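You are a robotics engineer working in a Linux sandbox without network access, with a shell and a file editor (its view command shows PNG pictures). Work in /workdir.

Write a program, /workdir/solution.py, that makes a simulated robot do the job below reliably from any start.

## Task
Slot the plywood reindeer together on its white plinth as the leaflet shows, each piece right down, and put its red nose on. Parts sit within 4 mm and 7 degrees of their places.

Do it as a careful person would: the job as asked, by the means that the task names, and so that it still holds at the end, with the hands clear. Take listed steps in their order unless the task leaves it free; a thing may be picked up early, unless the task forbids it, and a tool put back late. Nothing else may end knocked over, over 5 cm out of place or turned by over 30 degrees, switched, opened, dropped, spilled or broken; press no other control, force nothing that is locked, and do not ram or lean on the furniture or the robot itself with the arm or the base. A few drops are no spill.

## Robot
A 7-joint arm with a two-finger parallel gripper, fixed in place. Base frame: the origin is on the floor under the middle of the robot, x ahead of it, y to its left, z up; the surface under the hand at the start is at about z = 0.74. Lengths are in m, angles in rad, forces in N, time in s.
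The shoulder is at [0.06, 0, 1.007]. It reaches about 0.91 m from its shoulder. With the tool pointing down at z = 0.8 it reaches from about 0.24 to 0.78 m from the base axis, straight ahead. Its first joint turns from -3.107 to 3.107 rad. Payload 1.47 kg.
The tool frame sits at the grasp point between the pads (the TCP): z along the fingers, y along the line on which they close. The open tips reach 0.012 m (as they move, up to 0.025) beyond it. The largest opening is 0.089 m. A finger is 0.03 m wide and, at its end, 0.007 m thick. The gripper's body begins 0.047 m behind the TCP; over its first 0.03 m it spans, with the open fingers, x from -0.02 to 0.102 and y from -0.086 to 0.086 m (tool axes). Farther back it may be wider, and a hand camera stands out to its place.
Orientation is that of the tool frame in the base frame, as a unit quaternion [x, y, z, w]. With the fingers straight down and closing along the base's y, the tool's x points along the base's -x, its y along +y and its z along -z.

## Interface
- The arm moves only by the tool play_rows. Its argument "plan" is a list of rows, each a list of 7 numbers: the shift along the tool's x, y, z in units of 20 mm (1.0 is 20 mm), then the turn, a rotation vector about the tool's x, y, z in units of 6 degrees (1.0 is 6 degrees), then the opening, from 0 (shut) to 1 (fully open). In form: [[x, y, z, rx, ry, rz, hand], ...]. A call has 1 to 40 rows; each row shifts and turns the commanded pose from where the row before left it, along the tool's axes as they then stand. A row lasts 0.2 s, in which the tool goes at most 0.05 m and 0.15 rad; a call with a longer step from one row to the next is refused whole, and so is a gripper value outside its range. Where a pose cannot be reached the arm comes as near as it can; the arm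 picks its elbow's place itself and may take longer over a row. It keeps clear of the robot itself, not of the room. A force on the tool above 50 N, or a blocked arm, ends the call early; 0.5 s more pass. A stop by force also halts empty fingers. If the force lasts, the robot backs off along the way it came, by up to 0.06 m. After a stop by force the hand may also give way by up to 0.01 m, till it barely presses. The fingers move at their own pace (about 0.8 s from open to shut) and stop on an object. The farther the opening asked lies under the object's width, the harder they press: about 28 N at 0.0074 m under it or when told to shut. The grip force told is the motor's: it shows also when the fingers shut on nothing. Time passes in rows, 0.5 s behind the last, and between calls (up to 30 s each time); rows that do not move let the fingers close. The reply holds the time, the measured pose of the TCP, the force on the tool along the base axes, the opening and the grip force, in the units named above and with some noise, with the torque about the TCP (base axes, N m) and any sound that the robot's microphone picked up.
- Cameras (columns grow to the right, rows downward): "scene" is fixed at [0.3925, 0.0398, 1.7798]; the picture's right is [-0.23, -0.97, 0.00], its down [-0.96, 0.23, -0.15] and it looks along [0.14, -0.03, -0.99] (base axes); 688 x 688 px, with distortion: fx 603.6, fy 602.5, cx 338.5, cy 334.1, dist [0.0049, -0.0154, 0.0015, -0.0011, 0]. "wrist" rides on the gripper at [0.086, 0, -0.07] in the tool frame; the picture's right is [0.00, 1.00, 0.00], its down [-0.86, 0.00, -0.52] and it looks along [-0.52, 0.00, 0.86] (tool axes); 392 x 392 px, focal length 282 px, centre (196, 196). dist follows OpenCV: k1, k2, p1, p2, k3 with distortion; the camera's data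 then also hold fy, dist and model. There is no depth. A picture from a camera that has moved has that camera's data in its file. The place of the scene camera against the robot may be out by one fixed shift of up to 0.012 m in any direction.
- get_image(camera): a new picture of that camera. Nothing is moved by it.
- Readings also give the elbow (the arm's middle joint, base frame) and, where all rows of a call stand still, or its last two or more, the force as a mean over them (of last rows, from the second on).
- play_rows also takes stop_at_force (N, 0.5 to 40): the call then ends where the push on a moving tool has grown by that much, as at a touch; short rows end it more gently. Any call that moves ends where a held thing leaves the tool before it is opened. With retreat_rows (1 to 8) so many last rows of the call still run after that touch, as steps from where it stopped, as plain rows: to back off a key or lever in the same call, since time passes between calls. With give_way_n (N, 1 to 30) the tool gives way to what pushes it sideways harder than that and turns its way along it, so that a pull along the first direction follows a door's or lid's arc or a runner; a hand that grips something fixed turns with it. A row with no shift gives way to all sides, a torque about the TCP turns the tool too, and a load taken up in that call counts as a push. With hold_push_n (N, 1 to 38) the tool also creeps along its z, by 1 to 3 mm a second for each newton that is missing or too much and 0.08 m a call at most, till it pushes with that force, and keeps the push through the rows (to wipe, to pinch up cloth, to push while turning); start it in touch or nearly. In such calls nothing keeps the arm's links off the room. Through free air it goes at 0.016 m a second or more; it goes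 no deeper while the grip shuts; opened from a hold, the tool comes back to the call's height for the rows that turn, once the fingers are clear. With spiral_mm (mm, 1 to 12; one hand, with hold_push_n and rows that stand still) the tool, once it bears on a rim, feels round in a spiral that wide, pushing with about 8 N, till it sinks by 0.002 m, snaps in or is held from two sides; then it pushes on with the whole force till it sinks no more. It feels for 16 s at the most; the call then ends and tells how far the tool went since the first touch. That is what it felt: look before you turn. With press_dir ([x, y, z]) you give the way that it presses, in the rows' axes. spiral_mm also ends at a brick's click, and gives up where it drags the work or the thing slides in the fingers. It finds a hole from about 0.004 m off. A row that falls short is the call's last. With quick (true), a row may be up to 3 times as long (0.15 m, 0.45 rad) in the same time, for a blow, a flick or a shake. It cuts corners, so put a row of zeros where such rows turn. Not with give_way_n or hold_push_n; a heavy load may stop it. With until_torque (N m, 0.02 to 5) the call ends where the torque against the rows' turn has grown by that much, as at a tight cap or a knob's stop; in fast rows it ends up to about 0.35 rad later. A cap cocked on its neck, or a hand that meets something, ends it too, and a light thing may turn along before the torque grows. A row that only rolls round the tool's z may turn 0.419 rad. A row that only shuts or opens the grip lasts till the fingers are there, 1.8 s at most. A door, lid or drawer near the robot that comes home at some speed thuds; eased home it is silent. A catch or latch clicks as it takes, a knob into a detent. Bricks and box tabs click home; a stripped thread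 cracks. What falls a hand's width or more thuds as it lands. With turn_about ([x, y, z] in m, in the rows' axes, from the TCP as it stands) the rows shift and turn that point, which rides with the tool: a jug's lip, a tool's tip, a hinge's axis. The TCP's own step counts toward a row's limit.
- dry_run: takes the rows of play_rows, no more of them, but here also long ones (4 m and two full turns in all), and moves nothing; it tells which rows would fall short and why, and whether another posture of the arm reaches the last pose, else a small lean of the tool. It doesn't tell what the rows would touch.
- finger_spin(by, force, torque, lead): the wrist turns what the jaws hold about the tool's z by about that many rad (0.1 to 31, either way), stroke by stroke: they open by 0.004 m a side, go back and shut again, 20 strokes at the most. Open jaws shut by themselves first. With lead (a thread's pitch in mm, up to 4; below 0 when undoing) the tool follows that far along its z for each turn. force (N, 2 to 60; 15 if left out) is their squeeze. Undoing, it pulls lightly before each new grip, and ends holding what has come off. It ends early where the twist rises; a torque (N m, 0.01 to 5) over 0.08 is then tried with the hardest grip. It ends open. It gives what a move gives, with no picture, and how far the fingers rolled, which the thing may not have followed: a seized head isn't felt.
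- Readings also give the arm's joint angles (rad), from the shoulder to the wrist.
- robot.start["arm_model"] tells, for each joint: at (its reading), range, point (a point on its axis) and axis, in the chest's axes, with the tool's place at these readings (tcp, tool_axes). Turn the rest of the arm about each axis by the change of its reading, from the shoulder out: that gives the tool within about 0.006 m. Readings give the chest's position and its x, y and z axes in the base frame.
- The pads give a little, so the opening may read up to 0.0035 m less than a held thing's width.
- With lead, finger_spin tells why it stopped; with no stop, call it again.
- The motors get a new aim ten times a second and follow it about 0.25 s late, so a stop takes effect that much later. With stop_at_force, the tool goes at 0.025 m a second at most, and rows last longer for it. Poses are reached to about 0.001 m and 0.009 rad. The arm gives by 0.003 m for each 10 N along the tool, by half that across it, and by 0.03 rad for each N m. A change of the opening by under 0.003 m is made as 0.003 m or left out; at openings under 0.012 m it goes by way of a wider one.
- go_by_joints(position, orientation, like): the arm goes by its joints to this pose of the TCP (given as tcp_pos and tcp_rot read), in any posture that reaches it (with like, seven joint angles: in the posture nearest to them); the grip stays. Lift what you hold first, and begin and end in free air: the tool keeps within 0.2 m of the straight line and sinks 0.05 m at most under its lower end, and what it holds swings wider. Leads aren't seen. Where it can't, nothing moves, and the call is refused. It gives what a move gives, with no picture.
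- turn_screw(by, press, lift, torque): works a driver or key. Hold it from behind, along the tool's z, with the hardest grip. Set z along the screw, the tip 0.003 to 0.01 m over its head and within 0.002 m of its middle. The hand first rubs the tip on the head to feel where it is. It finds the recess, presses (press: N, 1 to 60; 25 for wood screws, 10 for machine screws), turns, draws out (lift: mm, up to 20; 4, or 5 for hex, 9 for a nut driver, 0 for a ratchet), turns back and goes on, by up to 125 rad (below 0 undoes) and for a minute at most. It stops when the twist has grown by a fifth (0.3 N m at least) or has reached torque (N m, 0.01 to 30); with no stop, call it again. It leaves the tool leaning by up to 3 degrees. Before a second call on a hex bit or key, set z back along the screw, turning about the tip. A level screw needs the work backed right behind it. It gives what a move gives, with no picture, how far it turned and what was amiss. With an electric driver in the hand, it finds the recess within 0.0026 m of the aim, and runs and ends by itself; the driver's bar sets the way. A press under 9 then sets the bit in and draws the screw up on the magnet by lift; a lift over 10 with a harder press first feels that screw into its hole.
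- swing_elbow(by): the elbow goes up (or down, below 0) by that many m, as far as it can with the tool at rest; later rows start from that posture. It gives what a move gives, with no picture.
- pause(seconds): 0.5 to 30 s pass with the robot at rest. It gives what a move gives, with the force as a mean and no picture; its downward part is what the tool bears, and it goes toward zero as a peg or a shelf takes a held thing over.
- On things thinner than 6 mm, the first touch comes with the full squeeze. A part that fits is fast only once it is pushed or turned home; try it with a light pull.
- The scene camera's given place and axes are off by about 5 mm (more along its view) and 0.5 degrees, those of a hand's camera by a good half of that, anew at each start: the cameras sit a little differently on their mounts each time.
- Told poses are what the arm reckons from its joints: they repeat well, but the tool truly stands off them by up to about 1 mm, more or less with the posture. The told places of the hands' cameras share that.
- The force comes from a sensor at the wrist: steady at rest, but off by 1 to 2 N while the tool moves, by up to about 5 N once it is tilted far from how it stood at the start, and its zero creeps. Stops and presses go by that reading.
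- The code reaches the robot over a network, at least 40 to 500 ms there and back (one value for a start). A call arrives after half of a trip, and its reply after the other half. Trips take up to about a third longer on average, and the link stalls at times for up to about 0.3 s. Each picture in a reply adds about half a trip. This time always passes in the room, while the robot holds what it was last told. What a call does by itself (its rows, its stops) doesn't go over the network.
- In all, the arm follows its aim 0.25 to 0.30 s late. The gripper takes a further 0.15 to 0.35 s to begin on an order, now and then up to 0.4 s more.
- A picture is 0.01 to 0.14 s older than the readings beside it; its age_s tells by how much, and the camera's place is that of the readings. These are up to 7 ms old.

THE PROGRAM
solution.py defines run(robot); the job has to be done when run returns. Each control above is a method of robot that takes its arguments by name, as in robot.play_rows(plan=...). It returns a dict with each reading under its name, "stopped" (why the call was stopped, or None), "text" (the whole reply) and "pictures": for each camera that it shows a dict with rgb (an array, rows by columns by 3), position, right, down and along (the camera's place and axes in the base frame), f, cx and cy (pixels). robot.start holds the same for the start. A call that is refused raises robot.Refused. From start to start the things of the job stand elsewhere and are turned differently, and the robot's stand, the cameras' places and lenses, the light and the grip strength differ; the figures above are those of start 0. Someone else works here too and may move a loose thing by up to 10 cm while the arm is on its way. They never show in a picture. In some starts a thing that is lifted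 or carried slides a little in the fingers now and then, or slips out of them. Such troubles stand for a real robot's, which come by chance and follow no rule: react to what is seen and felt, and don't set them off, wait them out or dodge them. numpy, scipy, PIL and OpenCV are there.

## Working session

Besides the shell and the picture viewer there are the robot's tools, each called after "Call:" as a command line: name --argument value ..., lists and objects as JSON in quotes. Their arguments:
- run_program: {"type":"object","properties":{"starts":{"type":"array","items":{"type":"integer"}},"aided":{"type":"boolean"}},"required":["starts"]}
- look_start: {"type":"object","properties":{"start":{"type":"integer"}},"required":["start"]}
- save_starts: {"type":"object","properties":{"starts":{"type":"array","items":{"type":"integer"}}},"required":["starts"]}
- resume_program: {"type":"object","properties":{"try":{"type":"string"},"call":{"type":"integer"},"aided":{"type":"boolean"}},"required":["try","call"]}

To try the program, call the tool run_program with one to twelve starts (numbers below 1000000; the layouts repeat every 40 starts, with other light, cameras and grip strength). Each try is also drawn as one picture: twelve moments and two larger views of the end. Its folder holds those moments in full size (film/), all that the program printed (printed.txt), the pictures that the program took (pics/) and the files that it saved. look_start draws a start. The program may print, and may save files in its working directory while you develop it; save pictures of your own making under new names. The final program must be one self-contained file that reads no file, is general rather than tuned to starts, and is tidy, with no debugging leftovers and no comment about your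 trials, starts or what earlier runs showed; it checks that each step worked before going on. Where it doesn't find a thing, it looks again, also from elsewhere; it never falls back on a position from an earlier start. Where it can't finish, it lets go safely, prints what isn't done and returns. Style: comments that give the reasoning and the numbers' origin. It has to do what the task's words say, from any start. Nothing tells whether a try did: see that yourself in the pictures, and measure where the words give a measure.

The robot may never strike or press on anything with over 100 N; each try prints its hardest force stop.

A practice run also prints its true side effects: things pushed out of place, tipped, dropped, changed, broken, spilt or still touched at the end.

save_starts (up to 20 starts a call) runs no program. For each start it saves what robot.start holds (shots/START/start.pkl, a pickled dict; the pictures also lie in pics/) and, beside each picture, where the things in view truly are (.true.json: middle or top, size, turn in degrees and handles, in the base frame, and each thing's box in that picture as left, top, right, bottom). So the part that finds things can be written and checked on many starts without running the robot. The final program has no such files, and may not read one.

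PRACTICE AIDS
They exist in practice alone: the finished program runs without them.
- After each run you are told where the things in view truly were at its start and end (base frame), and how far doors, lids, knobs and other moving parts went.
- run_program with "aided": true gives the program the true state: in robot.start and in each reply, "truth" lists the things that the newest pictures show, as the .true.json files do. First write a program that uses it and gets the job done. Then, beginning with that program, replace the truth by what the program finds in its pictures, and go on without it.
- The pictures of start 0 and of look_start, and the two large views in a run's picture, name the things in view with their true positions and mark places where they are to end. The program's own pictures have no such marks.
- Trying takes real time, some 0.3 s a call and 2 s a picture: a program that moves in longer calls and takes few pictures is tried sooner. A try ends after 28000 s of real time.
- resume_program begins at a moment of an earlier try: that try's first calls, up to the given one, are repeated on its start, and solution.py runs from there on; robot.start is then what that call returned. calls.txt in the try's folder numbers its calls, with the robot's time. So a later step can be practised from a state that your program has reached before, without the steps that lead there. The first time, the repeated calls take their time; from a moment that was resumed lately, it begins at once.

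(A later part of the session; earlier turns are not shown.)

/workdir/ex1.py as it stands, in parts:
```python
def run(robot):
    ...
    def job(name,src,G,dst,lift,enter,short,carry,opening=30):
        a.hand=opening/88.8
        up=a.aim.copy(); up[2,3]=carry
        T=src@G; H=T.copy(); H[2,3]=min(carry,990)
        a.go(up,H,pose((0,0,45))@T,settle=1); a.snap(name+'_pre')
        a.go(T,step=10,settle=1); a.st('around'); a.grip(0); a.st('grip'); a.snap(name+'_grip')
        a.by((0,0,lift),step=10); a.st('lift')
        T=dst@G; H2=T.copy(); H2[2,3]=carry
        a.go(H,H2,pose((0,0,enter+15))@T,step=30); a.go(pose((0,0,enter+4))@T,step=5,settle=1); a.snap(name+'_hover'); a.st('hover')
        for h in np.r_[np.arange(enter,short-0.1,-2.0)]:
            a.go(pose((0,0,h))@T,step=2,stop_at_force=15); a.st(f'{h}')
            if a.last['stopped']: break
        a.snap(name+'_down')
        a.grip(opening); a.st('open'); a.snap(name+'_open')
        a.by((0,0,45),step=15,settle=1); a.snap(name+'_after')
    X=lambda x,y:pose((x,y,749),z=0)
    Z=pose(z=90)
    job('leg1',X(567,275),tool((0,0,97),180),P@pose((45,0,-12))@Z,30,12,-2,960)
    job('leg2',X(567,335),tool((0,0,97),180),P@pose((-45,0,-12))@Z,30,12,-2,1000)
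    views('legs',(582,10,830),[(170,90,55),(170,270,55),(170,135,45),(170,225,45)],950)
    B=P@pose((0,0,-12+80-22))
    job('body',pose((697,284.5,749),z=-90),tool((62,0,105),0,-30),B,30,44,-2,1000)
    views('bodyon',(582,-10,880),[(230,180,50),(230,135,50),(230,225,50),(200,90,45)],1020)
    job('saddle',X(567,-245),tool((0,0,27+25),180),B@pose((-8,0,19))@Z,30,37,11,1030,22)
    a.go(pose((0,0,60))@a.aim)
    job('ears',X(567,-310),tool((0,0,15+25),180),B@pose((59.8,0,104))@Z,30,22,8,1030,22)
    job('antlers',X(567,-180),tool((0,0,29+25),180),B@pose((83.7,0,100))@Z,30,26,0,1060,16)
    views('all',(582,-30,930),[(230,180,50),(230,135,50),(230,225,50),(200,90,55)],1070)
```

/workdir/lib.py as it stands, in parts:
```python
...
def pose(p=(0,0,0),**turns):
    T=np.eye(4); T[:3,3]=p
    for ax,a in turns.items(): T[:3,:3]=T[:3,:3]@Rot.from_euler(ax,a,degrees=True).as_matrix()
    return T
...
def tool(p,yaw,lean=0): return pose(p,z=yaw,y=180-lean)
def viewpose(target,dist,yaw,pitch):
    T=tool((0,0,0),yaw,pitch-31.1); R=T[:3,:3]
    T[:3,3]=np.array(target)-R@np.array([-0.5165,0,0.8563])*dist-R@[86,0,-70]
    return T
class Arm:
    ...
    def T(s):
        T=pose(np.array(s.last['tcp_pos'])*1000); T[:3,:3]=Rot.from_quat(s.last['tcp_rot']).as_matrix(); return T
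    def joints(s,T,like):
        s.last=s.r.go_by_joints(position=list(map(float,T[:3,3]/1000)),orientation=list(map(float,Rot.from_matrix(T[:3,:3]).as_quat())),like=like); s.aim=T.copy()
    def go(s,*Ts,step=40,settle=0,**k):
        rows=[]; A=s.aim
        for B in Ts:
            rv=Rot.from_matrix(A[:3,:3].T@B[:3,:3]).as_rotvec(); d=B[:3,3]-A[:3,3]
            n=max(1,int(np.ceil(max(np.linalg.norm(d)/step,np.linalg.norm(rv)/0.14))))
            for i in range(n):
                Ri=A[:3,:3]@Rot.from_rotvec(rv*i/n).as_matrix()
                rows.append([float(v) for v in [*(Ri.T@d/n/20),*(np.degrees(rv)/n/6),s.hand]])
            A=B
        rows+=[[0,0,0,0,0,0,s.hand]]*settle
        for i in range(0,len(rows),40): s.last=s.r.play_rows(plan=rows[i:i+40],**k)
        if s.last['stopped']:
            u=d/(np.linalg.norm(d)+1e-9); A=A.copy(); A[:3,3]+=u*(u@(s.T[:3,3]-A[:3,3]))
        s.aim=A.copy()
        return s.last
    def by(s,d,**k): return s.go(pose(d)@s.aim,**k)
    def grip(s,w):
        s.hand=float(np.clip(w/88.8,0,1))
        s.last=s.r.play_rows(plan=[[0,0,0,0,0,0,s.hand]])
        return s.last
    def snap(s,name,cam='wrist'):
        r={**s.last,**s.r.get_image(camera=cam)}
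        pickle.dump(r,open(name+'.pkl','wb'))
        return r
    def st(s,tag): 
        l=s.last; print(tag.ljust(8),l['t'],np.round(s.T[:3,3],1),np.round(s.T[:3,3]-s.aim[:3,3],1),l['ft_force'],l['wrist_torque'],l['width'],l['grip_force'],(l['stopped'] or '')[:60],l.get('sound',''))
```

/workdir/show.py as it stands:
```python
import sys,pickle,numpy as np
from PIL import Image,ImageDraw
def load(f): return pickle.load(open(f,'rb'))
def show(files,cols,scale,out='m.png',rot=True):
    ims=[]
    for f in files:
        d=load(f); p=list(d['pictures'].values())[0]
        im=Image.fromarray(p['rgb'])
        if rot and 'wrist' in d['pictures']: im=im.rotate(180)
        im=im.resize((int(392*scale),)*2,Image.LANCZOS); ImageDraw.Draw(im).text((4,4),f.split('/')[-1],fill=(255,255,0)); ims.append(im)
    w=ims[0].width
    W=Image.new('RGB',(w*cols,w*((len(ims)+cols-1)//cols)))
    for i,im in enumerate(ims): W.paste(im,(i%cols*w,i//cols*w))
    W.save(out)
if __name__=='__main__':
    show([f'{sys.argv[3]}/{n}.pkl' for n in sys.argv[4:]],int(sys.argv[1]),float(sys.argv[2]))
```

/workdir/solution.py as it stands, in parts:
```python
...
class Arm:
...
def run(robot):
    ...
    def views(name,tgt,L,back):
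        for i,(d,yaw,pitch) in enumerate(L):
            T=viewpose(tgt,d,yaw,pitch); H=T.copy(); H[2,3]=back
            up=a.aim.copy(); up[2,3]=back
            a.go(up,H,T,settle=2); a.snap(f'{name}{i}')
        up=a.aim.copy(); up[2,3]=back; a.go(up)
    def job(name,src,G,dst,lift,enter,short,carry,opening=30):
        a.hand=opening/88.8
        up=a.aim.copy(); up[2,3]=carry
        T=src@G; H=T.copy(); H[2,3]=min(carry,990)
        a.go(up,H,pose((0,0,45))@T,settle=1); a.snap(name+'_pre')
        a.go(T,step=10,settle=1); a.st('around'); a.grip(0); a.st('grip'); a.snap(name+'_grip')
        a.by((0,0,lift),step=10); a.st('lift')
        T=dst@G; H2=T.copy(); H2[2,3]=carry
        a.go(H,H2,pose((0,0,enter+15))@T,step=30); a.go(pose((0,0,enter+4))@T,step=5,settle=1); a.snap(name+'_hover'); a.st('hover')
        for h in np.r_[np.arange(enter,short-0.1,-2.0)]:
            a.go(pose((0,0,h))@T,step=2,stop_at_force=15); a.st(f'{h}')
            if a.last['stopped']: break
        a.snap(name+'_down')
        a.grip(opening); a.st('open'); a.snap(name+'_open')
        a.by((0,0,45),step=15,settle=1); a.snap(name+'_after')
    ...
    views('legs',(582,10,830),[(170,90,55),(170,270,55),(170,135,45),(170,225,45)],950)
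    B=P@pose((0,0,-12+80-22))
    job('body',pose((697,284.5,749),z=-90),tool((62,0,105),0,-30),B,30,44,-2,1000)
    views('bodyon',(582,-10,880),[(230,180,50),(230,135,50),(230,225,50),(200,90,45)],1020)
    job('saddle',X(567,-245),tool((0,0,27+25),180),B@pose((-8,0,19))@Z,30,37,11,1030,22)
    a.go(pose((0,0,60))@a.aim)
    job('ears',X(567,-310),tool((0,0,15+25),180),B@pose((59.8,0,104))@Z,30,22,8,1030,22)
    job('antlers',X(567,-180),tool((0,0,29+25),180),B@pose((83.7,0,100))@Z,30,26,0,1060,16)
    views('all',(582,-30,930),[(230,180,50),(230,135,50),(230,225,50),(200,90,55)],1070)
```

```bash
cd /workdir; cat runs/009_start0/printed.txt
```

```text
around   8.7 [567.2 275.3 846.1] [0.2 0.3 0.1] [0.2, 0.0, 0.1] [0.01, 0.04, -0.01] 0.03 0.1  
grip     9.9 [567.2 275.4 846.2] [0.2 0.4 0.2] [0.2, 0.2, 0.3] [-0.01, 0.04, 0.0] 0.0088 28.0  
lift     11.2 [567.2 275.4 875.6] [ 0.2  0.4 -0.4] [0.5, 0.0, -0.5] [0.0, 0.09, -0.02] 0.0088 28.2  
hover    16.7 [582.8 -34.7 875.3] [ 0.7  0.1 -0.5] [0.1, 0.0, -0.2] [0.0, 0.03, 0.0] 0.0088 27.7  
12.0     17.8 [582.3 -35.  871.6] [ 0.2 -0.2 -0.2] [0.1, -0.3, -0.2] [0.05, 0.02, 0.0] 0.0088 27.8  
10.0     18.6 [582.5 -34.8 869.7] [ 0.4  0.  -0.1] [-0.1, -0.1, -0.2] [0.02, 0.0, -0.01] 0.0088 27.8  
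8.0      19.4 [582.5 -34.8 867.5] [ 0.4  0.  -0.3] [0.0, 0.1, 0.0] [-0.01, 0.01, 0.0] 0.0088 28.2  
6.0      20.2 [582.6 -35.  865.6] [ 0.5 -0.2 -0.2] [0.2, 0.1, -0.7] [-0.03, 0.02, 0.0] 0.0088 27.8  
4.0      21.0 [582.5 -34.9 864.2] [ 0.4 -0.1  0.4] [0.1, -0.1, -0.2] [0.02, 0.02, 0.01] 0.0088 27.6  
2.0      21.9 [582.6 -34.8 861.8] [0.5 0.  0. ] [0.2, 0.1, -0.1] [-0.02, 0.03, 0.0] 0.0088 28.0  
0.0      22.6 [582.5 -34.7 860. ] [0.4 0.1 0.2] [-0.3, -0.1, 0.9] [0.02, 0.0, 0.0] 0.0088 27.6  
-2.0     23.5 [582.5 -34.7 860. ] [0.4 0.1 2.2] [-1.5, 0.1, 3.8] [0.02, 0.07, 0.01] 0.0088 27.9  
open     25.4 [582.4 -34.7 860. ] [0.3 0.1 2.2] [0.2, 0.3, 0.0] [-0.03, 0.03, -0.01] 0.0304 0.0  
around   32.9 [568.1 335.2 845.6] [ 1.1  0.2 -0.4] [0.0, 0.0, -0.1] [0.02, 0.01, 0.0] 0.0304 0.0  
grip     34.3 [568.  335.3 845.6] [ 1.   0.3 -0.4] [-0.1, 0.0, 0.1] [0.02, 0.0, 0.0] 0.0088 27.8  
lift     35.6 [566.9 335.  876.2] [-0.1  0.   0.2] [0.0, 0.0, -0.6] [0.0, 0.01, -0.01] 0.0088 28.6  
hover    41.2 [583.1  54.9 875.4] [ 1.  -0.3 -0.4] [0.1, 0.1, -0.2] [-0.01, 0.01, -0.01] 0.0088 28.3  
12.0     42.4 [582.   55.5 871.5] [-0.1  0.3 -0.3] [0.1, 0.1, -0.1] [-0.02, 0.01, 0.0] 0.0088 27.7  
10.0     43.2 [582.5  55.4 869.9] [0.4 0.2 0.1] [0.0, 0.1, -0.4] [-0.01, 0.01, 0.0] 0.0088 27.9  
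8.0      44.0 [582.7  55.4 867.8] [0.6 0.2 0. ] [0.6, 0.1, -0.4] [-0.01, -0.02, 0.01] 0.0088 27.8  
6.0      44.8 [582.6  55.4 865.8] [0.5 0.2 0. ] [0.2, 0.2, -0.4] [-0.04, -0.02, 0.0] 0.0088 28.4  
4.0      45.6 [582.8  55.4 863.5] [ 0.7  0.2 -0.3] [0.2, 0.2, -0.4] [-0.02, -0.02, 0.0] 0.0088 27.9  
2.0      46.5 [582.6  55.4 861.1] [ 0.5  0.2 -0.7] [0.5, 0.3, -0.4] [-0.03, -0.04, -0.01] 0.0088 28.2  
0.0      47.3 [582.6  55.5 860.2] [0.5 0.3 0.4] [0.5, 0.4, -0.2] [-0.05, 0.04, 0.01] 0.0088 28.2  
-2.0     48.1 [582.9  55.6 859.7] [0.8 0.4 1.9] [-0.5, 0.3, 2.7] [-0.04, 0.08, 0.0] 0.0088 27.0  
open     49.4 [582.9  55.3 857.3] [ 0.8  0.1 -0.5] [0.0, 0.2, 0.0] [-0.02, 0.0, 0.01] 0.0304 0.0  
around   74.6 [ 517.6 -219.   968.1] [-179.4 -441.5  114.1] [-0.1, -1.1, -2.1] [-0.04, -0.07, 0.03] 0.0304 0.1  
grip     76.0 [ 517.6 -219.   968.1] [-179.4 -441.5  114.1] [-0.2, -1.1, -1.9] [-0.03, -0.08, 0.04] 0.0 22.3  
lift     77.3 [ 513.  -215.9  997.6] [-184.  -438.4  113.6] [-0.3, -1.3, -1.9] [0.0, -0.08, 0.05] 0.0 22.7  
hover    82.3 [ 581.8   79.2 1067. ] [ -0.3 131.   93.2] [0.0, -1.1, -2.1] [-0.02, -0.06, 0.03] 0.0 23.0  
44.0     83.5 [ 581.7   79.  1062.7] [ -0.4 130.8  92.9] [-0.2, -1.3, -1.8] [0.02, -0.07, 0.04] 0.0 22.3  
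42.0     84.3 [ 582.6   78.9 1060.7] [  0.5 130.7  92.9] [0.1, -1.0, -1.8] [-0.01, -0.04, 0.01] 0.0 23.3  
40.0     85.1 [ 582.7   78.6 1058.7] [  0.6 130.4  92.9] [-0.3, -1.0, -1.9] [-0.03, -0.09, 0.05] 0.0 22.3  
38.0     86.0 [ 582.6   78.8 1056.5] [  0.5 130.6  92.7] [-0.2, -1.1, -1.9] [-0.02, -0.08, 0.04] 0.0 23.0  
36.0     86.8 [ 582.7   78.7 1055.4] [  0.6 130.5  93.6] [0.0, -1.0, -1.9] [-0.03, -0.05, 0.03] 0.0 23.4  
34.0     87.6 [ 583.6   78.5 1053.4] [  1.5 130.3  93.6] [0.0, -1.2, -1.9] [0.0, -0.05, 0.03] 0.0 22.7  
32.0     88.5 [ 583.6   78.4 1051.1] [  1.5 130.2  93.3] [-0.2, -1.0, -1.9] [-0.03, -0.07, 0.05] 0.0 23.1  
30.0     89.3 [ 583.7   78.3 1048.9] [  1.6 130.1  93.1] [0.0, -1.2, -1.9] [0.0, -0.06, 0.03] 0.0 22.8  
28.0     90.1 [ 584.6   77.9 1047. ] [  2.5 129.7  93.2] [-0.3, -1.1, -2.1] [-0.04, -0.1, 0.06] 0.0 22.5  
26.0     90.9 [ 584.4   77.5 1044.6] [  2.3 129.3  92.8] [-0.2, -1.2, -1.8] [0.0, -0.08, 0.05] 0.0 23.2  
24.0     91.7 [ 584.5   77.5 1043.7] [  2.4 129.3  93.9] [-0.1, -1.1, -1.9] [-0.01, -0.07, 0.05] 0.0 22.6  
22.0     92.5 [ 585.5   77.3 1041.6] [  3.4 129.1  93.8] [-0.3, -1.3, -1.9] [0.0, -0.08, 0.06] 0.0 22.7  
20.0     93.3 [ 585.5   77.5 1039.6] [  3.4 129.3  93.8] [0.1, -1.1, -1.9] [0.0, -0.05, 0.02] 0.0 22.6  
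18.0     94.2 [ 585.4   76.5 1037.4] [  3.3 128.3  93.6] [-0.2, -1.1, -1.9] [-0.03, -0.08, 0.04] 0.0 21.9  
16.0     95.0 [ 586.    75.8 1035.3] [  3.9 127.6  93.5] [-0.3, -1.0, -2.0] [-0.03, -0.09, 0.04] 0.0 23.0  
14.0     95.8 [ 586.1   76.2 1033.3] [  4.  128.   93.5] [-0.1, -1.0, -2.1] [-0.05, -0.08, 0.03] 0.0 22.4  
12.0     96.6 [ 586.1   76.2 1031.4] [  4.  128.   93.6] [-0.2, -0.7, -1.9] [-0.06, -0.08, 0.02] 0.0 22.5  
10.0     97.4 [ 587.    75.6 1029.3] [  4.9 127.4  93.5] [-0.1, -1.1, -2.2] [-0.03, -0.06, 0.05] 0.0 22.3  
8.0      98.2 [ 586.9   75.9 1028.2] [  4.8 127.7  94.4] [0.0, -1.0, -1.9] [-0.02, -0.06, 0.03] 0.0 21.9  
6.0      99.0 [ 587.    75.8 1026.1] [  4.9 127.6  94.3] [-0.2, -0.9, -2.2] [-0.06, -0.08, 0.03] 0.0 22.9  
4.0      99.8 [ 586.9   75.7 1023.8] [  4.8 127.5  94. ] [0.2, -0.9, -2.2] [-0.06, -0.04, 0.01] 0.0 22.7  
2.0      100.6 [ 587.9   75.5 1022. ] [  5.8 127.3  94.2] [-0.1, -0.9, -2.0] [-0.05, -0.07, 0.03] 0.0 22.0  
0.0      101.5 [ 587.5   74.5 1020.1] [  5.4 126.3  94.3] [0.0, -0.8, -2.0] [-0.05, -0.05, 0.03] 0.0 22.7  
-2.0     102.3 [ 587.9   74.7 1017.9] [  5.8 126.5  94.1] [-0.3, -1.1, -2.0] [-0.03, -0.1, 0.05] 0.0 22.7  
open     103.8 [ 587.8   74.7 1017.9] [  5.7 126.5  94.1] [-0.1, -1.2, -2.1] [-0.02, -0.08, 0.05] 0.03 0.0  
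around   126.3 [447.1 161.6 915.4] [-119.9  406.6  114.4] [0.0, 0.0, -0.3] [0.0, 0.0, -0.01] 0.022 0.1  
grip     127.5 [447.1 161.5 915.4] [-119.9  406.5  114.4] [0.0, -0.1, -0.6] [0.0, -0.02, -0.01] 0.0 22.7  
lift     128.9 [441.7 164.4 945.2] [-125.3  409.4  114.2] [0.0, -0.1, -0.4] [0.03, -0.01, -0.01] 0.0 22.5  
hover    134.5 [ 622.5    7.8 1095.4] [ 40.4 -10.4 162.6] [0.0, 0.1, -0.4] [-0.02, -0.01, -0.01] 0.0 22.6  
37.0     135.6 [ 622.6    7.9 1090.8] [ 40.5 -10.3 162. ] [-0.1, 0.2, -0.3] [-0.03, -0.02, -0.01] 0.0 22.6  
35.0     136.4 [ 623.6    7.5 1089.9] [ 41.5 -10.7 163.1] [-0.2, -0.1, -0.3] [0.01, -0.04, 0.0] 0.0 22.7  
33.0     137.2 [ 623.5    7.8 1087.8] [ 41.4 -10.4 163. ] [0.0, 0.0, -0.5] [-0.01, 0.0, 0.01] 0.0 22.8  
31.0     138.1 [ 623.6    7.8 1085.8] [ 41.5 -10.4 163. ] [-0.1, -0.1, -0.7] [0.01, -0.02, 0.01] 0.0 22.5  
29.0     138.9 [ 624.4    7.3 1083.6] [ 42.3 -10.9 162.8] [0.0, 0.2, -0.6] [-0.03, 0.0, -0.02] 0.0 22.9  
27.0     139.7 [ 624.3    7.5 1081.5] [ 42.2 -10.7 162.7] [-0.3, 0.3, -0.5] [-0.07, -0.06, -0.02] 0.0 22.6  
25.0     140.5 [ 625.3    6.4 1079.4] [ 43.2 -11.8 162.6] [-0.2, 0.0, -0.5] [0.0, -0.03, 0.0] 0.0 22.7  
23.0     141.3 [ 625.2    6.3 1077.4] [ 43.1 -11.9 162.6] [0.0, -0.1, -0.6] [0.01, -0.01, 0.0] 0.0 22.9  
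21.0     142.1 [ 625.2    6.3 1075.2] [ 43.1 -11.9 162.4] [0.0, 0.0, -0.5] [0.0, 0.0, 0.0] 0.0 22.6  
19.0     142.9 [ 626.     6.  1074.1] [ 43.9 -12.2 163.3] [0.1, -0.1, -0.5] [0.02, 0.01, 0.0] 0.0 22.3  
17.0     143.7 [ 626.3    6.3 1072.1] [ 44.2 -11.9 163.3] [-0.1, 0.0, -0.5] [0.0, -0.02, 0.01] 0.0 22.3  
15.0     144.6 [ 626.1    6.1 1070.1] [ 44.  -12.1 163.3] [-0.1, 0.0, -0.5] [0.0, -0.02, 0.0] 0.0 21.8  
13.0     145.4 [ 627.3    6.  1068.2] [ 45.2 -12.2 163.4] [-0.1, -0.1, -0.7] [0.01, -0.03, 0.0] 0.0 22.9  
11.0     146.2 [ 627.1    5.4 1066.1] [ 45.  -12.8 163.3] [-0.1, 0.0, -0.4] [-0.01, -0.02, 0.0] 0.0 22.4  
open     147.6 [ 627.1    5.4 1065.8] [ 45.  -12.8 163. ] [0.0, 0.0, -0.3] [0.0, -0.01, 0.0] 0.022 0.1  
around   155.8 [397.5 198.4 891. ] [-169.5  508.4  102. ] [-0.1, 0.2, -0.6] [-0.03, -0.03, 0.0] 0.022 0.1  
grip     157.2 [397.4 198.4 890.9] [-169.6  508.4  101.9] [-0.1, 0.0, -0.5] [-0.01, -0.03, 0.0] 0.0 22.9  
lift     158.5 [392.  202.5 920.3] [-175.   512.5  101.3] [-0.1, 0.1, -0.9] [-0.02, -0.02, 0.01] 0.0 22.7  
hover    163.9 [ 559.1   54.5 1138.8] [-23.  104.1 148. ] [0.0, 0.1, -0.6] [-0.03, 0.0, -0.01] 0.0 22.5  
22.0     165.0 [ 558.8   54.3 1134.5] [-23.3 103.9 147.7] [-0.1, -0.1, -0.7] [0.0, -0.03, 0.0] 0.0 22.6  
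20.0     165.8 [ 560.1   53.5 1132.7] [-22.  103.1 147.9] [-0.1, 0.0, -0.8] [-0.01, -0.02, -0.01] 0.0 22.4  
18.0     166.6 [ 560.    53.9 1131.3] [-22.1 103.5 148.5] [0.0, 0.0, -0.7] [0.0, -0.01, 0.0] 0.0 22.6  
16.0     167.4 [ 560.2   54.  1129. ] [-21.9 103.6 148.2] [0.1, 0.0, -0.6] [-0.01, -0.01, 0.0] 0.0 23.3  
14.0     168.2 [ 560.9   53.3 1126.5] [-21.2 102.9 147.7] [-0.1, 0.0, -0.7] [-0.02, -0.04, -0.01] 0.0 22.7  
12.0     169.0 [ 561.2   53.5 1124.6] [-20.9 103.1 147.8] [0.2, 0.1, -0.7] [-0.02, 0.02, 0.0] 0.0 22.7  
10.0     169.8 [ 561.    53.5 1123.4] [-21.1 103.1 148.6] [-0.1, 0.1, -0.7] [-0.02, -0.02, 0.01] 0.0 22.3  
8.0      170.7 [ 562.3   53.2 1121.2] [-19.8 102.8 148.4] [-0.2, 0.1, -0.7] [-0.03, -0.05, 0.0] 0.0 22.7  
open     171.9 [ 561.8   52.1 1121.4] [-20.3 101.7 148.6] [-0.1, 0.1, -0.6] [-0.04, -0.02, 0.01] 0.022 0.1  
around   178.5 [496.8 124.3 929.1] [-70.2 304.3 126.1] [-0.1, 0.3, -0.8] [-0.05, -0.02, -0.02] 0.016 0.0  
grip     179.9 [496.8 124.4 929.1] [-70.2 304.4 126.1] [0.0, 0.4, -0.7] [-0.07, -0.02, -0.02] 0.0 23.1  
lift     181.2 [491.5 127.2 959.1] [-75.5 307.2 126.1] [-0.2, 0.1, -1.0] [-0.03, -0.06, -0.01] 0.0 23.0  
hover    185.8 [ 538.1   70.1 1148.4] [-44.  143.6 143.6] [-0.1, 0.3, -0.9] [-0.05, -0.03, 0.0] 0.0 22.9  
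26.0     186.9 [ 538.3   69.9 1143.8] [-43.8 143.4 143. ] [0.0, 0.3, -0.5] [-0.06, -0.01, -0.01] 0.0 22.6  
24.0     187.7 [ 538.7   69.8 1142. ] [-43.4 143.3 143.2] [0.1, -0.1, -0.5] [0.02, 0.01, 0.0] 0.0 22.3  
22.0     188.5 [ 539.    69.7 1140.3] [-43.1 143.2 143.5] [0.0, 0.2, -0.6] [-0.03, 0.0, -0.01] 0.0 22.9  
20.0     189.3 [ 540.    69.2 1138. ] [-42.1 142.7 143.2] [0.0, 0.3, -0.7] [-0.05, -0.02, -0.01] 0.0 22.7  
18.0     190.2 [ 539.8   69.1 1135.8] [-42.3 142.6 143. ] [0.0, 0.1, -0.8] [-0.03, -0.02, 0.0] 0.0 22.8  
16.0     191.0 [ 539.8   68.9 1133.6] [-42.3 142.4 142.8] [-0.1, 0.3, -0.8] [-0.05, -0.03, 0.0] 0.0 23.1  
14.0     191.8 [ 541.    68.8 1132.5] [-41.1 142.3 143.7] [-0.1, 0.3, -0.7] [-0.06, -0.03, 0.0] 0.0 22.5  
12.0     192.6 [ 540.8   68.  1130.8] [-41.3 141.5 144. ] [0.0, 0.3, -0.9] [-0.05, -0.02, 0.0] 0.0 22.6  
10.0     193.4 [ 540.7   67.9 1128.3] [-41.4 141.4 143.5] [-0.1, 0.3, -0.4] [-0.04, -0.01, 0.0] 0.0 22.6  
8.0      194.2 [ 541.7   67.6 1126.4] [-40.4 141.1 143.6] [0.1, 0.1, -0.7] [-0.03, 0.01, 0.0] 0.0 22.9  
6.0      195.0 [ 541.6   67.6 1124.2] [-40.5 141.1 143.4] [-0.1, 0.2, -0.6] [-0.03, -0.02, 0.0] 0.0 22.8  
4.0      195.8 [ 542.7   67.5 1122.1] [-39.4 141.  143.3] [-0.1, 0.3, -0.8] [-0.04, -0.02, -0.01] 0.0 23.0  
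2.0      196.7 [ 542.6   67.6 1120.2] [-39.5 141.1 143.4] [-0.1, 0.1, -0.5] [-0.02, 0.0, -0.01] 0.0 22.9  
0.0      197.5 [ 542.6   67.2 1118.2] [-39.5 140.7 143.4] [0.0, 0.1, -0.5] [-0.02, -0.01, 0.0] 0.0 22.4  
open     199.0 [ 542.5   67.2 1118.3] [-39.6 140.7 143.5] [-0.1, 0.1, -0.5] [-0.01, -0.02, 0.0] 0.016 0.1  
```

```bash
cd /workdir; python3 - <<'E'
import pickle,numpy as np
from lib import *
for i,(d,y,p) in enumerate([(170,90,55),(170,270,55),(170,135,45),(170,225,45)]):
    r=pickle.load(open(f'runs/009_start0/legs{i}.pkl','rb'))
    print(i,np.round(viewpose((582,10,830),d,y,p)[:3,3],1),r['tcp_pos'],r['tcp_rot'],r['joint angles'],r['stopped'])
E
sed -n 48,64p runs/009_start0/calls.txt; python3 show.py 4 1.1 runs/009_start0 legs0 legs1 legs2 legs3
```

```text
0 [582.  -22.3 898.4] [0.5823, -0.0221, 0.8977] [0.692, -0.692, -0.148, -0.146] [-0.087, 0.311, -0.127, 1.873, 0.503, 1.112, 1.1] None
1 [582.   42.3 898.4] [0.5824, 0.0236, 0.9497] [0.308, 0.928, -0.064, 0.199] [1.34, 1.728, -2.021, 2.087, 1.524, 1.621, 3.063] None
2 [596.1  -4.1 902.9] [0.5824, 0.0234, 1.0012] [0.316, 0.926, -0.065, 0.197] [1.189, 1.784, -2.225, 1.998, 1.548, 1.834, 3.06] None
3 [596.1  24.1 902.9] [0.5858, -0.0055, 1.0048] [-0.445, 0.883, -0.024, 0.146] [1.061, 1.501, -2.119, 1.944, 1.587, 1.943, 1.363] None
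48 60.9 s play_rows
49 61.0 s get_image
50 62.2 s play_rows
51 62.3 s get_image
52 66.6 s play_rows
53 66.6 s get_image
54 68.5 s play_rows
55 72.7 s play_rows
56 72.8 s get_image
57 74.6 s play_rows
58 76.0 s play_rows
59 76.1 s get_image
60 77.3 s play_rows
61 80.9 s play_rows
62 82.3 s play_rows
63 82.4 s get_image
64 83.5 s play_rows
```

View /workdir/m.png

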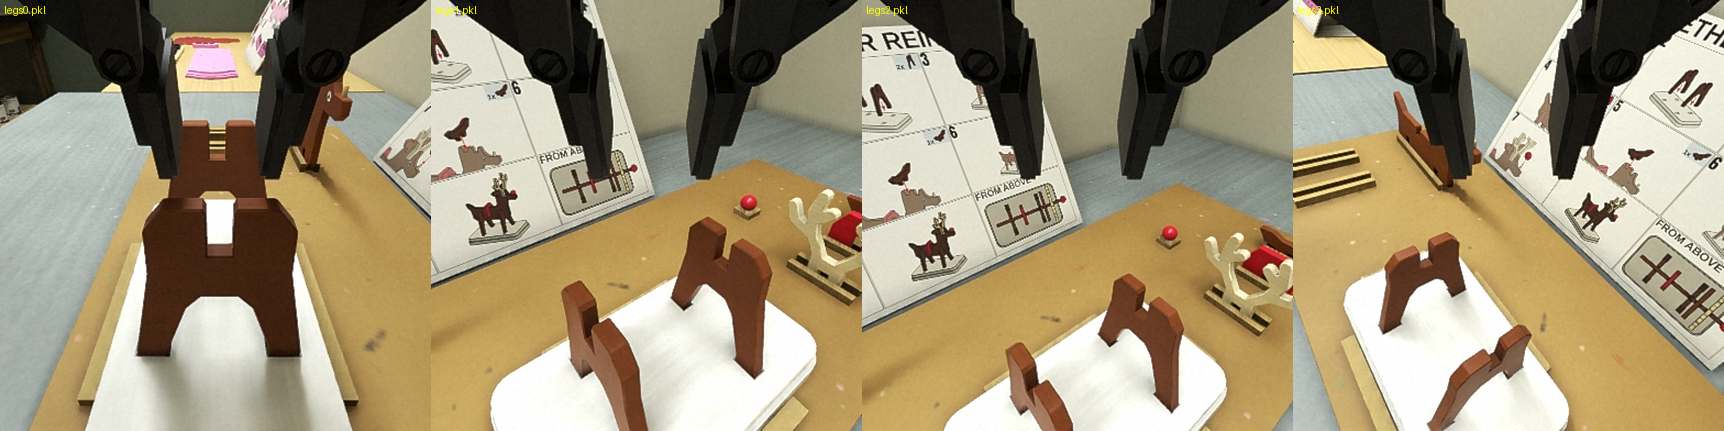

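```bash
cd /workdir; python3 - <<'E'
s=open('lib.py').read()
s=s.replace("        s.aim=A.copy()\n","        s.aim=A.copy()\n        if np.linalg.norm(s.T[:3,3]-A[:3,3])>8: print(s.last['text'],A); raise SystemExit\n")
open('lib.py','w').write(s)
s=open('ex1.py').read()
s=s.replace("[(170,90,55),(170,270,55),(170,135,45),(170,225,45)]","[(170,90,55),(170,135,45),(170,225,45),(170,270,55)]")
s=s.replace("[(230,180,50),(230,135,50),(230,225,50),(200,90,45)]","[(230,225,50),(230,180,50),(230,135,50),(200,90,45)]")
s=s.replace("[(230,180,50),(230,135,50),(230,225,50),(200,90,55)]","[(230,225,50),(230,180,50),(230,135,50),(200,90,55)]")
s=s.replace("np.arange(enter,short-0.1,-2.0)","np.arange(enter,short-0.1,-2.0) if 'leg' not in name else [6,0]")
open('ex1.py','w').write(s)
E
cat lib.py ex1.py > solution.py
```

```text
(no output)
```

Call:
run_program --starts '[0]' --aided true

```text
start 0: the program ran to its end; ended at 20 s after 12 calls; force stops 0; side effects: deer legs2 is still touched; picture: runs/010_start0/film.png
truly, at the start (base frame, m): pair of reindeer legs middle [0.567, 0.335, 0.8], turned -90.0 degrees; pair of reindeer legs middle [0.567, 0.275, 0.8], turned -90.0 degrees; reindeer body middle [0.697, 0.262, 0.812], turned -90.0 degrees; reindeer saddle middle [0.567, -0.245, 0.772], turned -90.0 degrees; reindeer ears middle [0.567, -0.31, 0.764], turned -90.0 degrees; reindeer antlers middle [0.567, -0.18, 0.794], turned -90.0 degrees; reindeer nose middle [0.687, -0.215, 0.766], turned -90.0 degrees; reindeer plinth middle [0.582, 0.01, 0.762], turned -90.0 degrees; reindeer work board middle [0.637, 0.01, 0.752], turned -90.0 degrees
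truly, at the end (base frame, m): pair of reindeer legs middle [0.567, 0.335, 0.8], turned -90.0 degrees; pair of reindeer legs middle [0.583, -0.036, 0.823], turned -90.0 degrees; reindeer body middle [0.697, 0.262, 0.812], turned -90.0 degrees; reindeer saddle middle [0.567, -0.245, 0.772], turned -90.0 degrees; reindeer ears middle [0.567, -0.31, 0.764], turned -90.0 degrees; reindeer antlers middle [0.567, -0.18, 0.794], turned -90.0 degrees; reindeer nose middle [0.687, -0.215, 0.766], turned -90.0 degrees; reindeer plinth middle [0.582, 0.01, 0.762], turned -90.0 degrees; reindeer work board middle [0.637, 0.01, 0.752], turned -90.0 degrees; reindeer leaflet middle [0.896, 0.057, 0.873], turned -89.0 degrees
around   8.8 [567.  275.3 845.9] [ 0.   0.3 -0.1] [0.0, 0.1, 0.2] [-0.02, -0.01, 0.0] 0.03 0.0  
grip     10.2 [567.  275.3 846.1] [0.  0.3 0.1] [0.0, 0.1, 0.2] [0.02, 0.0, 0.0] 0.0092 27.8  
lift     11.5 [566.8 275.6 876.2] [-0.2  0.6  0.2] [0.3, 0.2, -0.1] [-0.04, 0.05, -0.01] 0.0092 27.9  
hover    16.9 [582.6 -35.3 875.1] [ 0.5 -0.5 -0.7] [0.0, 0.0, -0.1] [0.01, -0.01, -0.01] 0.0088 27.9  
6        18.6 [582.5 -35.4 869.2] [ 0.4 -0.6  3.4] [-2.8, 0.3, 5.5] [0.01, 0.06, 0.0] 0.0088 27.8  
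t: 19.8
tcp_pos: [0.5826, -0.0355, 0.8691]
tcp_rot: [1.0, 0.001, 0.0, -0.001]
ft_force: [-7.9, 0.6, 15.7]
wrist_torque: [0.03, 0.27, 0.0]
width: 0.0088
grip_force: 27.8
joint angles: [-0.072, 0.291, 0.003, 1.965, 0.0, 0.887, -0.068]
elbow: [0.194, -0.0089, 1.2732]
joints allow a turn about the tool's z of: [3.316, -3.142]
chest position: [-0.0005, 0.0001, 1.007]
chest axes: [[1.0, 0.0, 0.0005], [0.0, 1.0, 0.0], [-0.0005, 0.0, 1.0]] [[ 1.00000000e+00 -1.22464680e-16 -1.22464680e-16  5.82100000e+02]
 [-1.22464680e-16 -1.00000000e+00  1.49975978e-32 -3.48000000e+01]
 [-1.22464680e-16  0.00000000e+00 -1.00000000e+00  8.59800000e+02]
 [ 0.00000000e+00  0.00000000e+00  0.00000000e+00  1.00000000e+00]]
```

```bash
cd /workdir; sed -i 's/-A\[:3,3\])>8:/-A[:3,3])>20:/' lib.py; cp ex1.py ex_asm.py; cat > ex1.py <<'E'
def run(robot):
    a=Arm(robot)
    a.joints(tool((500,10,1050),180),[0,0,0,1.8,0,1.35,0])
    a.hand=30/88.8
    G=tool((0,0,97),180); T=pose((567,275,749))@G
    a.go(pose((0,0,100))@T,pose((0,0,45))@T); a.go(T,step=10,settle=1); a.grip(0); a.by((0,0,50),step=10)
    D=pose((582.1,55.2,774.8))@G
    a.go(pose((0,0,20))@D)
    for d in [(0,y) for y in (0,.3,-.3,.6,-.6,.9,-.9,1.2,-1.2,1.6,-1.6,2,-2,2.5,-2.5,3,-3)]+[(x,0) for x in (0,.5,-.5,1,-1,1.5,-1.5,2,-2,3,-3)]:
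        a.go(pose((*d,4))@D,step=3,settle=1); e=a.T[:3,3]-D[:3,3]
        a.go(pose((*d,-8))@D,step=1.2,stop_at_force=3)
        l=a.last
        print(d,np.round(e,1),np.round(a.T[:3,3]-D[:3,3],1),l['tcp_rot'],l['ft_force'],l['wrist_torque'],bool(l['stopped']))
        a.go(pose((*d,4))@D,step=6)
    a.snap('end')
E
cat lib.py ex1.py > solution.py
```

```text
(no output)
```

Call:
run_program --starts '[0]' --aided true

```text
start 0: the program ran to its end; ended at 126 s after 91 calls; force stops 0; side effects: deer legs2 is still touched; picture: runs/011_start0/film.png
truly, at the start (base frame, m): pair of reindeer legs middle [0.567, 0.335, 0.8], turned -90.0 degrees; pair of reindeer legs middle [0.567, 0.275, 0.8], turned -90.0 degrees; reindeer body middle [0.697, 0.262, 0.812], turned -90.0 degrees; reindeer saddle middle [0.567, -0.245, 0.772], turned -90.0 degrees; reindeer ears middle [0.567, -0.31, 0.764], turned -90.0 degrees; reindeer antlers middle [0.567, -0.18, 0.794], turned -90.0 degrees; reindeer nose middle [0.687, -0.215, 0.766], turned -90.0 degrees; reindeer plinth middle [0.582, 0.01, 0.762], turned -90.0 degrees; reindeer work board middle [0.637, 0.01, 0.752], turned -90.0 degrees
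truly, at the end (base frame, m): pair of reindeer legs middle [0.567, 0.335, 0.8], turned -90.0 degrees; pair of reindeer legs middle [0.579, 0.055, 0.826], turned -90.0 degrees; reindeer body middle [0.697, 0.262, 0.812], turned -90.0 degrees; reindeer saddle middle [0.567, -0.245, 0.772], turned -90.0 degrees; reindeer ears middle [0.567, -0.31, 0.764], turned -90.0 degrees; reindeer antlers middle [0.567, -0.18, 0.794], turned -90.0 degrees; reindeer nose middle [0.687, -0.215, 0.766], turned -90.0 degrees; reindeer plinth middle [0.581, 0.01, 0.762], turned -90.0 degrees; reindeer work board middle [0.637, 0.01, 0.752], turned -90.0 degrees; reindeer leaflet middle [0.896, 0.057, 0.873], turned -89.0 degrees
03, -0.03, -0.01] False
(0, 0.9) [0.1 0.7 3.4] [-0.   0.4 -8.1] [1.0, -0.001, 0.0, 0.0] [-0.1, 0.1, -0.5] [-0.03, 0.0, -0.01] False
(0, -0.9) [ 0.1 -0.7  3.6] [-0.  -0.8 -8.6] [1.0, 0.0, 0.0, 0.0] [0.2, 0.3, -0.3] [0.0, 0.03, 0.0] False
(0, 1.2) [0.1 1.3 4. ] [0.6 1.3 3.6] [1.0, -0.001, 0.001, 0.0] [0.2, 0.1, 0.1] [0.0, 0.03, -0.01] True
(0, -1.2) [-0.1 -1.   3.9] [ 0.2 -0.8 -8.1] [1.0, 0.0, 0.001, 0.0] [0.0, 0.3, -0.4] [-0.02, 0.0, 0.0] False
(0, 1.6) [0.1 1.3 3.7] [0.5 1.6 3.2] [1.0, -0.001, 0.001, 0.0] [0.1, 0.2, 0.3] [-0.01, 0.01, 0.0] True
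(0, -1.6) [-0.2 -1.8  4.1] [ 0.1 -1.4  3.3] [1.0, -0.001, 0.001, 0.0] [0.0, 0.4, 0.3] [-0.06, -0.01, 0.0] True
(0, 2) [-0.   2.3  4.3] [0.4 2.2 3.3] [1.0, -0.001, 0.001, 0.0] [0.2, 0.2, 0.1] [-0.02, -0.02, 0.0] True
(0, -2) [ 0.5 -2.   4.2] [ 0.1 -1.9  3.6] [1.0, 0.0, 0.001, 0.0] [-0.2, 0.1, 0.3] [-0.01, 0.01, 0.0] True
(0, 2.5) [0.6 2.3 4.4] [0.1 2.5 3.4] [1.0, 0.0, 0.001, 0.0] [-0.1, 0.3, 0.5] [-0.05, -0.01, -0.01] True
(0, -2.5) [ 0.2 -2.9  3.8] [ 0.4 -2.7  3.5] [1.0, -0.001, 0.001, 0.0] [0.1, 0.4, 0.2] [-0.05, -0.04, -0.01] True
(0, 3) [-0.1  3.3  4.3] [0.1 3.1 3.4] [1.0, -0.001, 0.001, 0.0] [0.0, 0.1, 0.0] [-0.02, -0.03, 0.0] True
(0, -3) [-0.1 -3.1  4.2] [-0.  -2.8  3.4] [1.0, -0.001, 0.001, 0.0] [0.1, -0.1, 0.1] [0.03, -0.01, -0.01] True
(0, 0) [-0.4  0.6  4.5] [ 0.3 -0.  -7.8] [1.0, -0.001, 0.001, 0.0] [0.0, 0.2, -0.4] [-0.04, 0.02, 0.0] False
(0.5, 0) [0.2 0.1 3.6] [ 0.5  0.1 -8.3] [1.0, -0.001, 0.001, 0.0] [0.0, 0.2, -0.1] [-0.02, -0.02, 0.0] False
(-0.5, 0) [-0.7  0.3  3.9] [-0.1  0.2 -8.1] [1.0, -0.001, 0.0, 0.0] [-0.2, 0.1, 0.0] [-0.01, -0.02, -0.01] False
(1, 0) [ 1.  -0.2  4. ] [ 0.7 -0.1  0.5] [1.0, -0.001, 0.0, 0.0] [-0.3, 0.3, 0.1] [-0.03, 0.0, -0.01] True
(-1, 0) [-1.4  0.3  4.5] [-0.6  0.1 -7.9] [1.0, -0.001, 0.001, 0.0] [0.2, 0.3, -0.4] [-0.04, 0.04, 0.01] False
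(1.5, 0) [ 1.4 -0.3  4.6] [ 1.  -0.2  0.6] [1.0, -0.001, 0.0, 0.0] [-0.2, 0.1, -0.3] [-0.02, 0.04, 0.01] True
(-1.5, 0) [-1.3  0.3  4.9] [-1.2  0.3 -7.3] [1.0, 0.0, 0.002, 0.0] [0.6, 0.3, 0.1] [-0.07, 0.0, 0.0] False
(2, 0) [ 2.6 -0.5  4.5] [ 2.3 -0.6  2.4] [1.0, 0.0, 0.0, 0.0] [-0.4, 0.2, 0.1] [-0.03, 0.01, 0.0] True
(-2, 0) [-1.8  0.4  4.1] [-1.4  0.2 -7.3] [1.0, 0.0, 0.001, 0.0] [0.4, 0.5, -0.5] [-0.06, -0.08, -0.01] False
(3, 0) [ 3.3 -0.3  4.6] [ 3.5 -0.3  3.5] [1.0, -0.001, 0.001, 0.0] [0.0, 0.2, 0.2] [-0.02, 0.01, 0.0] True
(-3, 0) [-2.7  0.3  3.9] [-2.   0.3  0.6] [1.0, 0.0, 0.002, 0.0] [1.2, 0.5, 0.0] [-0.07, -0.08, -0.01] True
```

```bash
cd /workdir; head -12 runs/011_start0/printed.txt
```

```text
(0, 0) [-0.1 -0.4  3.5] [ 0.3 -0.3 -8.1] [1.0, -0.001, 0.0, 0.0] [-0.3, -0.1, -0.1] [0.02, -0.06, -0.01] False
(0, 0.3) [ 0.3 -0.2  3.1] [-0.4  0.1 -8.7] [1.0, 0.0, 0.001, 0.0] [0.6, -0.2, -0.6] [-0.04, -0.03, 0.0] False
(0, -0.3) [ 0.1 -0.   3.7] [ 0.4 -0.1 -8.7] [1.0, -0.001, 0.001, 0.0] [-0.1, 0.1, 0.0] [0.01, -0.01, -0.01] False
(0, 0.6) [ 0.2 -0.1  3.6] [ 0.3  0.5 -7.9] [1.0, 0.0, 0.001, 0.0] [0.0, -0.2, -0.1] [0.02, 0.0, 0.01] False
(0, -0.6) [ 0.1 -0.5  3.6] [-0.2 -0.4 -8.5] [1.0, -0.001, 0.001, 0.0] [0.1, 0.2, 0.1] [-0.03, -0.03, -0.01] False
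(0, 0.9) [0.1 0.7 3.4] [-0.   0.4 -8.1] [1.0, -0.001, 0.0, 0.0] [-0.1, 0.1, -0.5] [-0.03, 0.0, -0.01] False
(0, -0.9) [ 0.1 -0.7  3.6] [-0.  -0.8 -8.6] [1.0, 0.0, 0.0, 0.0] [0.2, 0.3, -0.3] [0.0, 0.03, 0.0] False
(0, 1.2) [0.1 1.3 4. ] [0.6 1.3 3.6] [1.0, -0.001, 0.001, 0.0] [0.2, 0.1, 0.1] [0.0, 0.03, -0.01] True
(0, -1.2) [-0.1 -1.   3.9] [ 0.2 -0.8 -8.1] [1.0, 0.0, 0.001, 0.0] [0.0, 0.3, -0.4] [-0.02, 0.0, 0.0] False
(0, 1.6) [0.1 1.3 3.7] [0.5 1.6 3.2] [1.0, -0.001, 0.001, 0.0] [0.1, 0.2, 0.3] [-0.01, 0.01, 0.0] True
(0, -1.6) [-0.2 -1.8  4.1] [ 0.1 -1.4  3.3] [1.0, -0.001, 0.001, 0.0] [0.0, 0.4, 0.3] [-0.06, -0.01, 0.0] True
(0, 2) [-0.   2.3  4.3] [0.4 2.2 3.3] [1.0, -0.001, 0.001, 0.0] [0.2, 0.2, 0.1] [-0.02, -0.02, 0.0] True
```

```bash
cd /workdir; cp ex_asm.py ex1.py; python3 - <<'E'
s=open('ex1.py').read()
i=s.index("        for h in np.r_"); j=s.index("        a.snap(name+'_down')")
s=s[:i]+'''        for d in [(0,0),(-.8,0),(.8,0),(0,.8),(0,-.8),(-1.6,0),(1.6,0),(0,1.6),(0,-1.6)]:
            a.go(pose((*d,enter+3))@T,step=4,settle=1)
            a.go(pose((*d,short))@T,step=2,stop_at_force=5); a.st(f'{name} {d} {a.T[2,3]-T[2,3]:.1f}')
            if a.T[2,3]-T[2,3]<max(short,0)+4.5: break
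        a.go(pose((*d,short))@T,step=2,settle=2); a.st('push')
'''+s[j:]
s=s.replace("    views('all'","""    a.go(pose((0,0,20))@a.aim)
    up=a.aim.copy(); up[2,3]=1070; a.go(up,tool((600,-160,1000),135))
    job('nose',pose((687,-215,757),z=-90),tool((0,0,2.5+24),180),B@pose((121,0,104)),20,10,-1,1000,34) if 0 else None
    views('all'""")
open('ex1.py','w').write(s)
E
cat lib.py ex1.py > solution.py
```

```text
(no output)
```

Call:
run_program --starts '[0]' --aided true

```text
start 0: the program ran to its end; ended at 94 s after 64 calls; force stops 0; side effects: none; picture: runs/012_start0/film.png
truly, at the start (base frame, m): pair of reindeer legs middle [0.567, 0.335, 0.8], turned -90.0 degrees; pair of reindeer legs middle [0.567, 0.275, 0.8], turned -90.0 degrees; reindeer body middle [0.697, 0.262, 0.812], turned -90.0 degrees; reindeer saddle middle [0.567, -0.245, 0.772], turned -90.0 degrees; reindeer ears middle [0.567, -0.31, 0.764], turned -90.0 degrees; reindeer antlers middle [0.567, -0.18, 0.794], turned -90.0 degrees; reindeer nose middle [0.687, -0.215, 0.766], turned -90.0 degrees; reindeer plinth middle [0.582, 0.01, 0.762], turned -90.0 degrees; reindeer work board middle [0.637, 0.01, 0.752], turned -90.0 degrees
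truly, at the end (base frame, m): pair of reindeer legs middle [0.582, 0.055, 0.814], turned -90.0 degrees; pair of reindeer legs middle [0.582, -0.035, 0.814], turned -90.0 degrees; reindeer body middle [0.582, -0.012, 0.884], turned -90.0 degrees; reindeer saddle middle [0.567, -0.245, 0.772], turned -90.0 degrees; reindeer ears middle [0.567, -0.31, 0.764], turned -90.0 degrees; reindeer antlers middle [0.567, -0.18, 0.794], turned -90.0 degrees; reindeer nose middle [0.687, -0.215, 0.766], turned -90.0 degrees; reindeer plinth middle [0.582, 0.01, 0.762], turned -90.0 degrees; reindeer work board middle [0.637, 0.01, 0.752], turned -90.0 degrees; reindeer leaflet middle [0.896, 0.057, 0.873], turned -89.0 degrees
stopped in row 9: the force on the tool changed by as much a 
push     22.0 [582.8 -35.  860.2] [ 0.7 -0.2  2.4] [-1.5, 0.2, 3.7] [-0.02, 0.07, 0.0] 0.0088 27.8  
open     24.0 [582.7 -35.  860.2] [ 0.6 -0.2  2.4] [0.2, 0.2, 0.0] [-0.02, 0.03, 0.0] 0.0304 0.0  
around   31.5 [567.7 335.1 845.8] [ 0.7  0.1 -0.2] [-0.1, 0.0, -0.1] [0.01, -0.02, 0.0] 0.0304 0.1  
grip     32.9 [567.6 335.1 845.9] [ 0.6  0.1 -0.1] [-0.2, 0.1, 0.2] [-0.01, 0.0, 0.0] 0.0088 28.0  
lift     34.2 [567.1 334.8 875.1] [ 0.1 -0.2 -0.9] [-0.3, 0.1, -0.4] [-0.01, -0.03, 0.0] 0.0088 27.2  
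hover    39.8 [582.6  55.5 875.5] [ 0.5  0.3 -0.3] [-0.1, 0.1, -0.4] [-0.01, -0.02, 0.0] 0.0088 27.5  
leg2 (0, 0) 0.2 43.3 [582.9  55.6 860. ] [0.8 0.4 2.2] [-1.2, -0.1, 3.8] [0.0, 0.07, -0.01] 0.0088 28.3  
push     44.5 [583.   55.7 860. ] [0.9 0.5 2.2] [-1.3, 0.0, 4.0] [-0.02, 0.07, -0.01] 0.0088 28.0  
open     46.3 [582.9  55.6 860. ] [0.8 0.4 2.2] [0.0, 0.1, 0.0] [0.0, -0.01, 0.0] 0.0304 0.1  
around   68.9 [697.3 222.8 853.4] [ 0.3  0.3 -0.6] [0.1, 0.9, 1.2] [-0.23, 0.04, -0.01] 0.0304 0.1  
grip     70.3 [697.3 222.8 853.5] [ 0.3  0.3 -0.5] [0.1, 0.7, 1.4] [-0.19, 0.02, -0.01] 0.0092 28.2  
lift     71.6 [697.5 222.5 883.1] [ 0.5  0.  -0.9] [0.7, 0.9, 0.3] [-0.23, 0.09, 0.02] 0.0092 27.9  
hover    76.6 [582.5 -51.8 973.2] [ 0.4  0.  -0.6] [0.2, 0.8, 0.3] [-0.21, 0.04, 0.0] 0.0092 27.4  
body (0, 0) -0.3 83.7 [582.2 -52.4 925.5] [ 0.1 -0.6  1.7] [-1.0, 0.6, 4.8] [-0.15, 0.15, 0.04] 0.0092 27.5  
push     84.9 [582.3 -52.5 925.5] [ 0.2 -0.7  1.7] [-1.0, 0.7, 4.8] [-0.19, 0.11, 0.02] 0.0092 27.8  
open     86.8 [582.3 -52.4 925.5] [ 0.2 -0.6  1.7] [0.1, 0.9, 1.3] [-0.23, 0.03, -0.01] 0.0304 0.1  
t: 93.9
tcp_pos: [0.6454, 0.0066, 1.0183]
tcp_rot: [0.978, 0.13, -0.161, 0.021]
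ft_force: [-0.2, 0.2, -0.2]
wrist_torque: [-0.02, -0.01, 0.0]
width: 0.0304
grip_force: 0.0
joint angles: [0.019, 1.002, 0.141, 0.337, -0.192, 2.126, -0.223]
elbow: [0.3348, 0.0131, 1.1208]
out of reach, approached as far as the arm can: row 6 (row 6: the arm is stretched; short by 0.01 m and 0.14 rad)
joints allow a turn about the tool's z of: [3.316, -2.793]
chest position: [0.0, 0.0001, 1.007]
chest axes: [[1.0, 0.0, 0.0], [0.0, 1.0, 0.0], [0.0, 0.0, 1.0]] [[ 9.46085359e-01 -1.22464680e-16 -3.23917418e-01  6.54147862e+02]
 [-1.15862041e-16 -1.00000000e+00  3.96684429e-17 -1.00000000e+01]
 [-3.23917418e-01  0.00000000e+00 -9.46085359e-01  9.89481718e+02]
 [ 0.00000000e+00  0.00000000e+00  0.00000000e+00  1.00000000e+00]]
```

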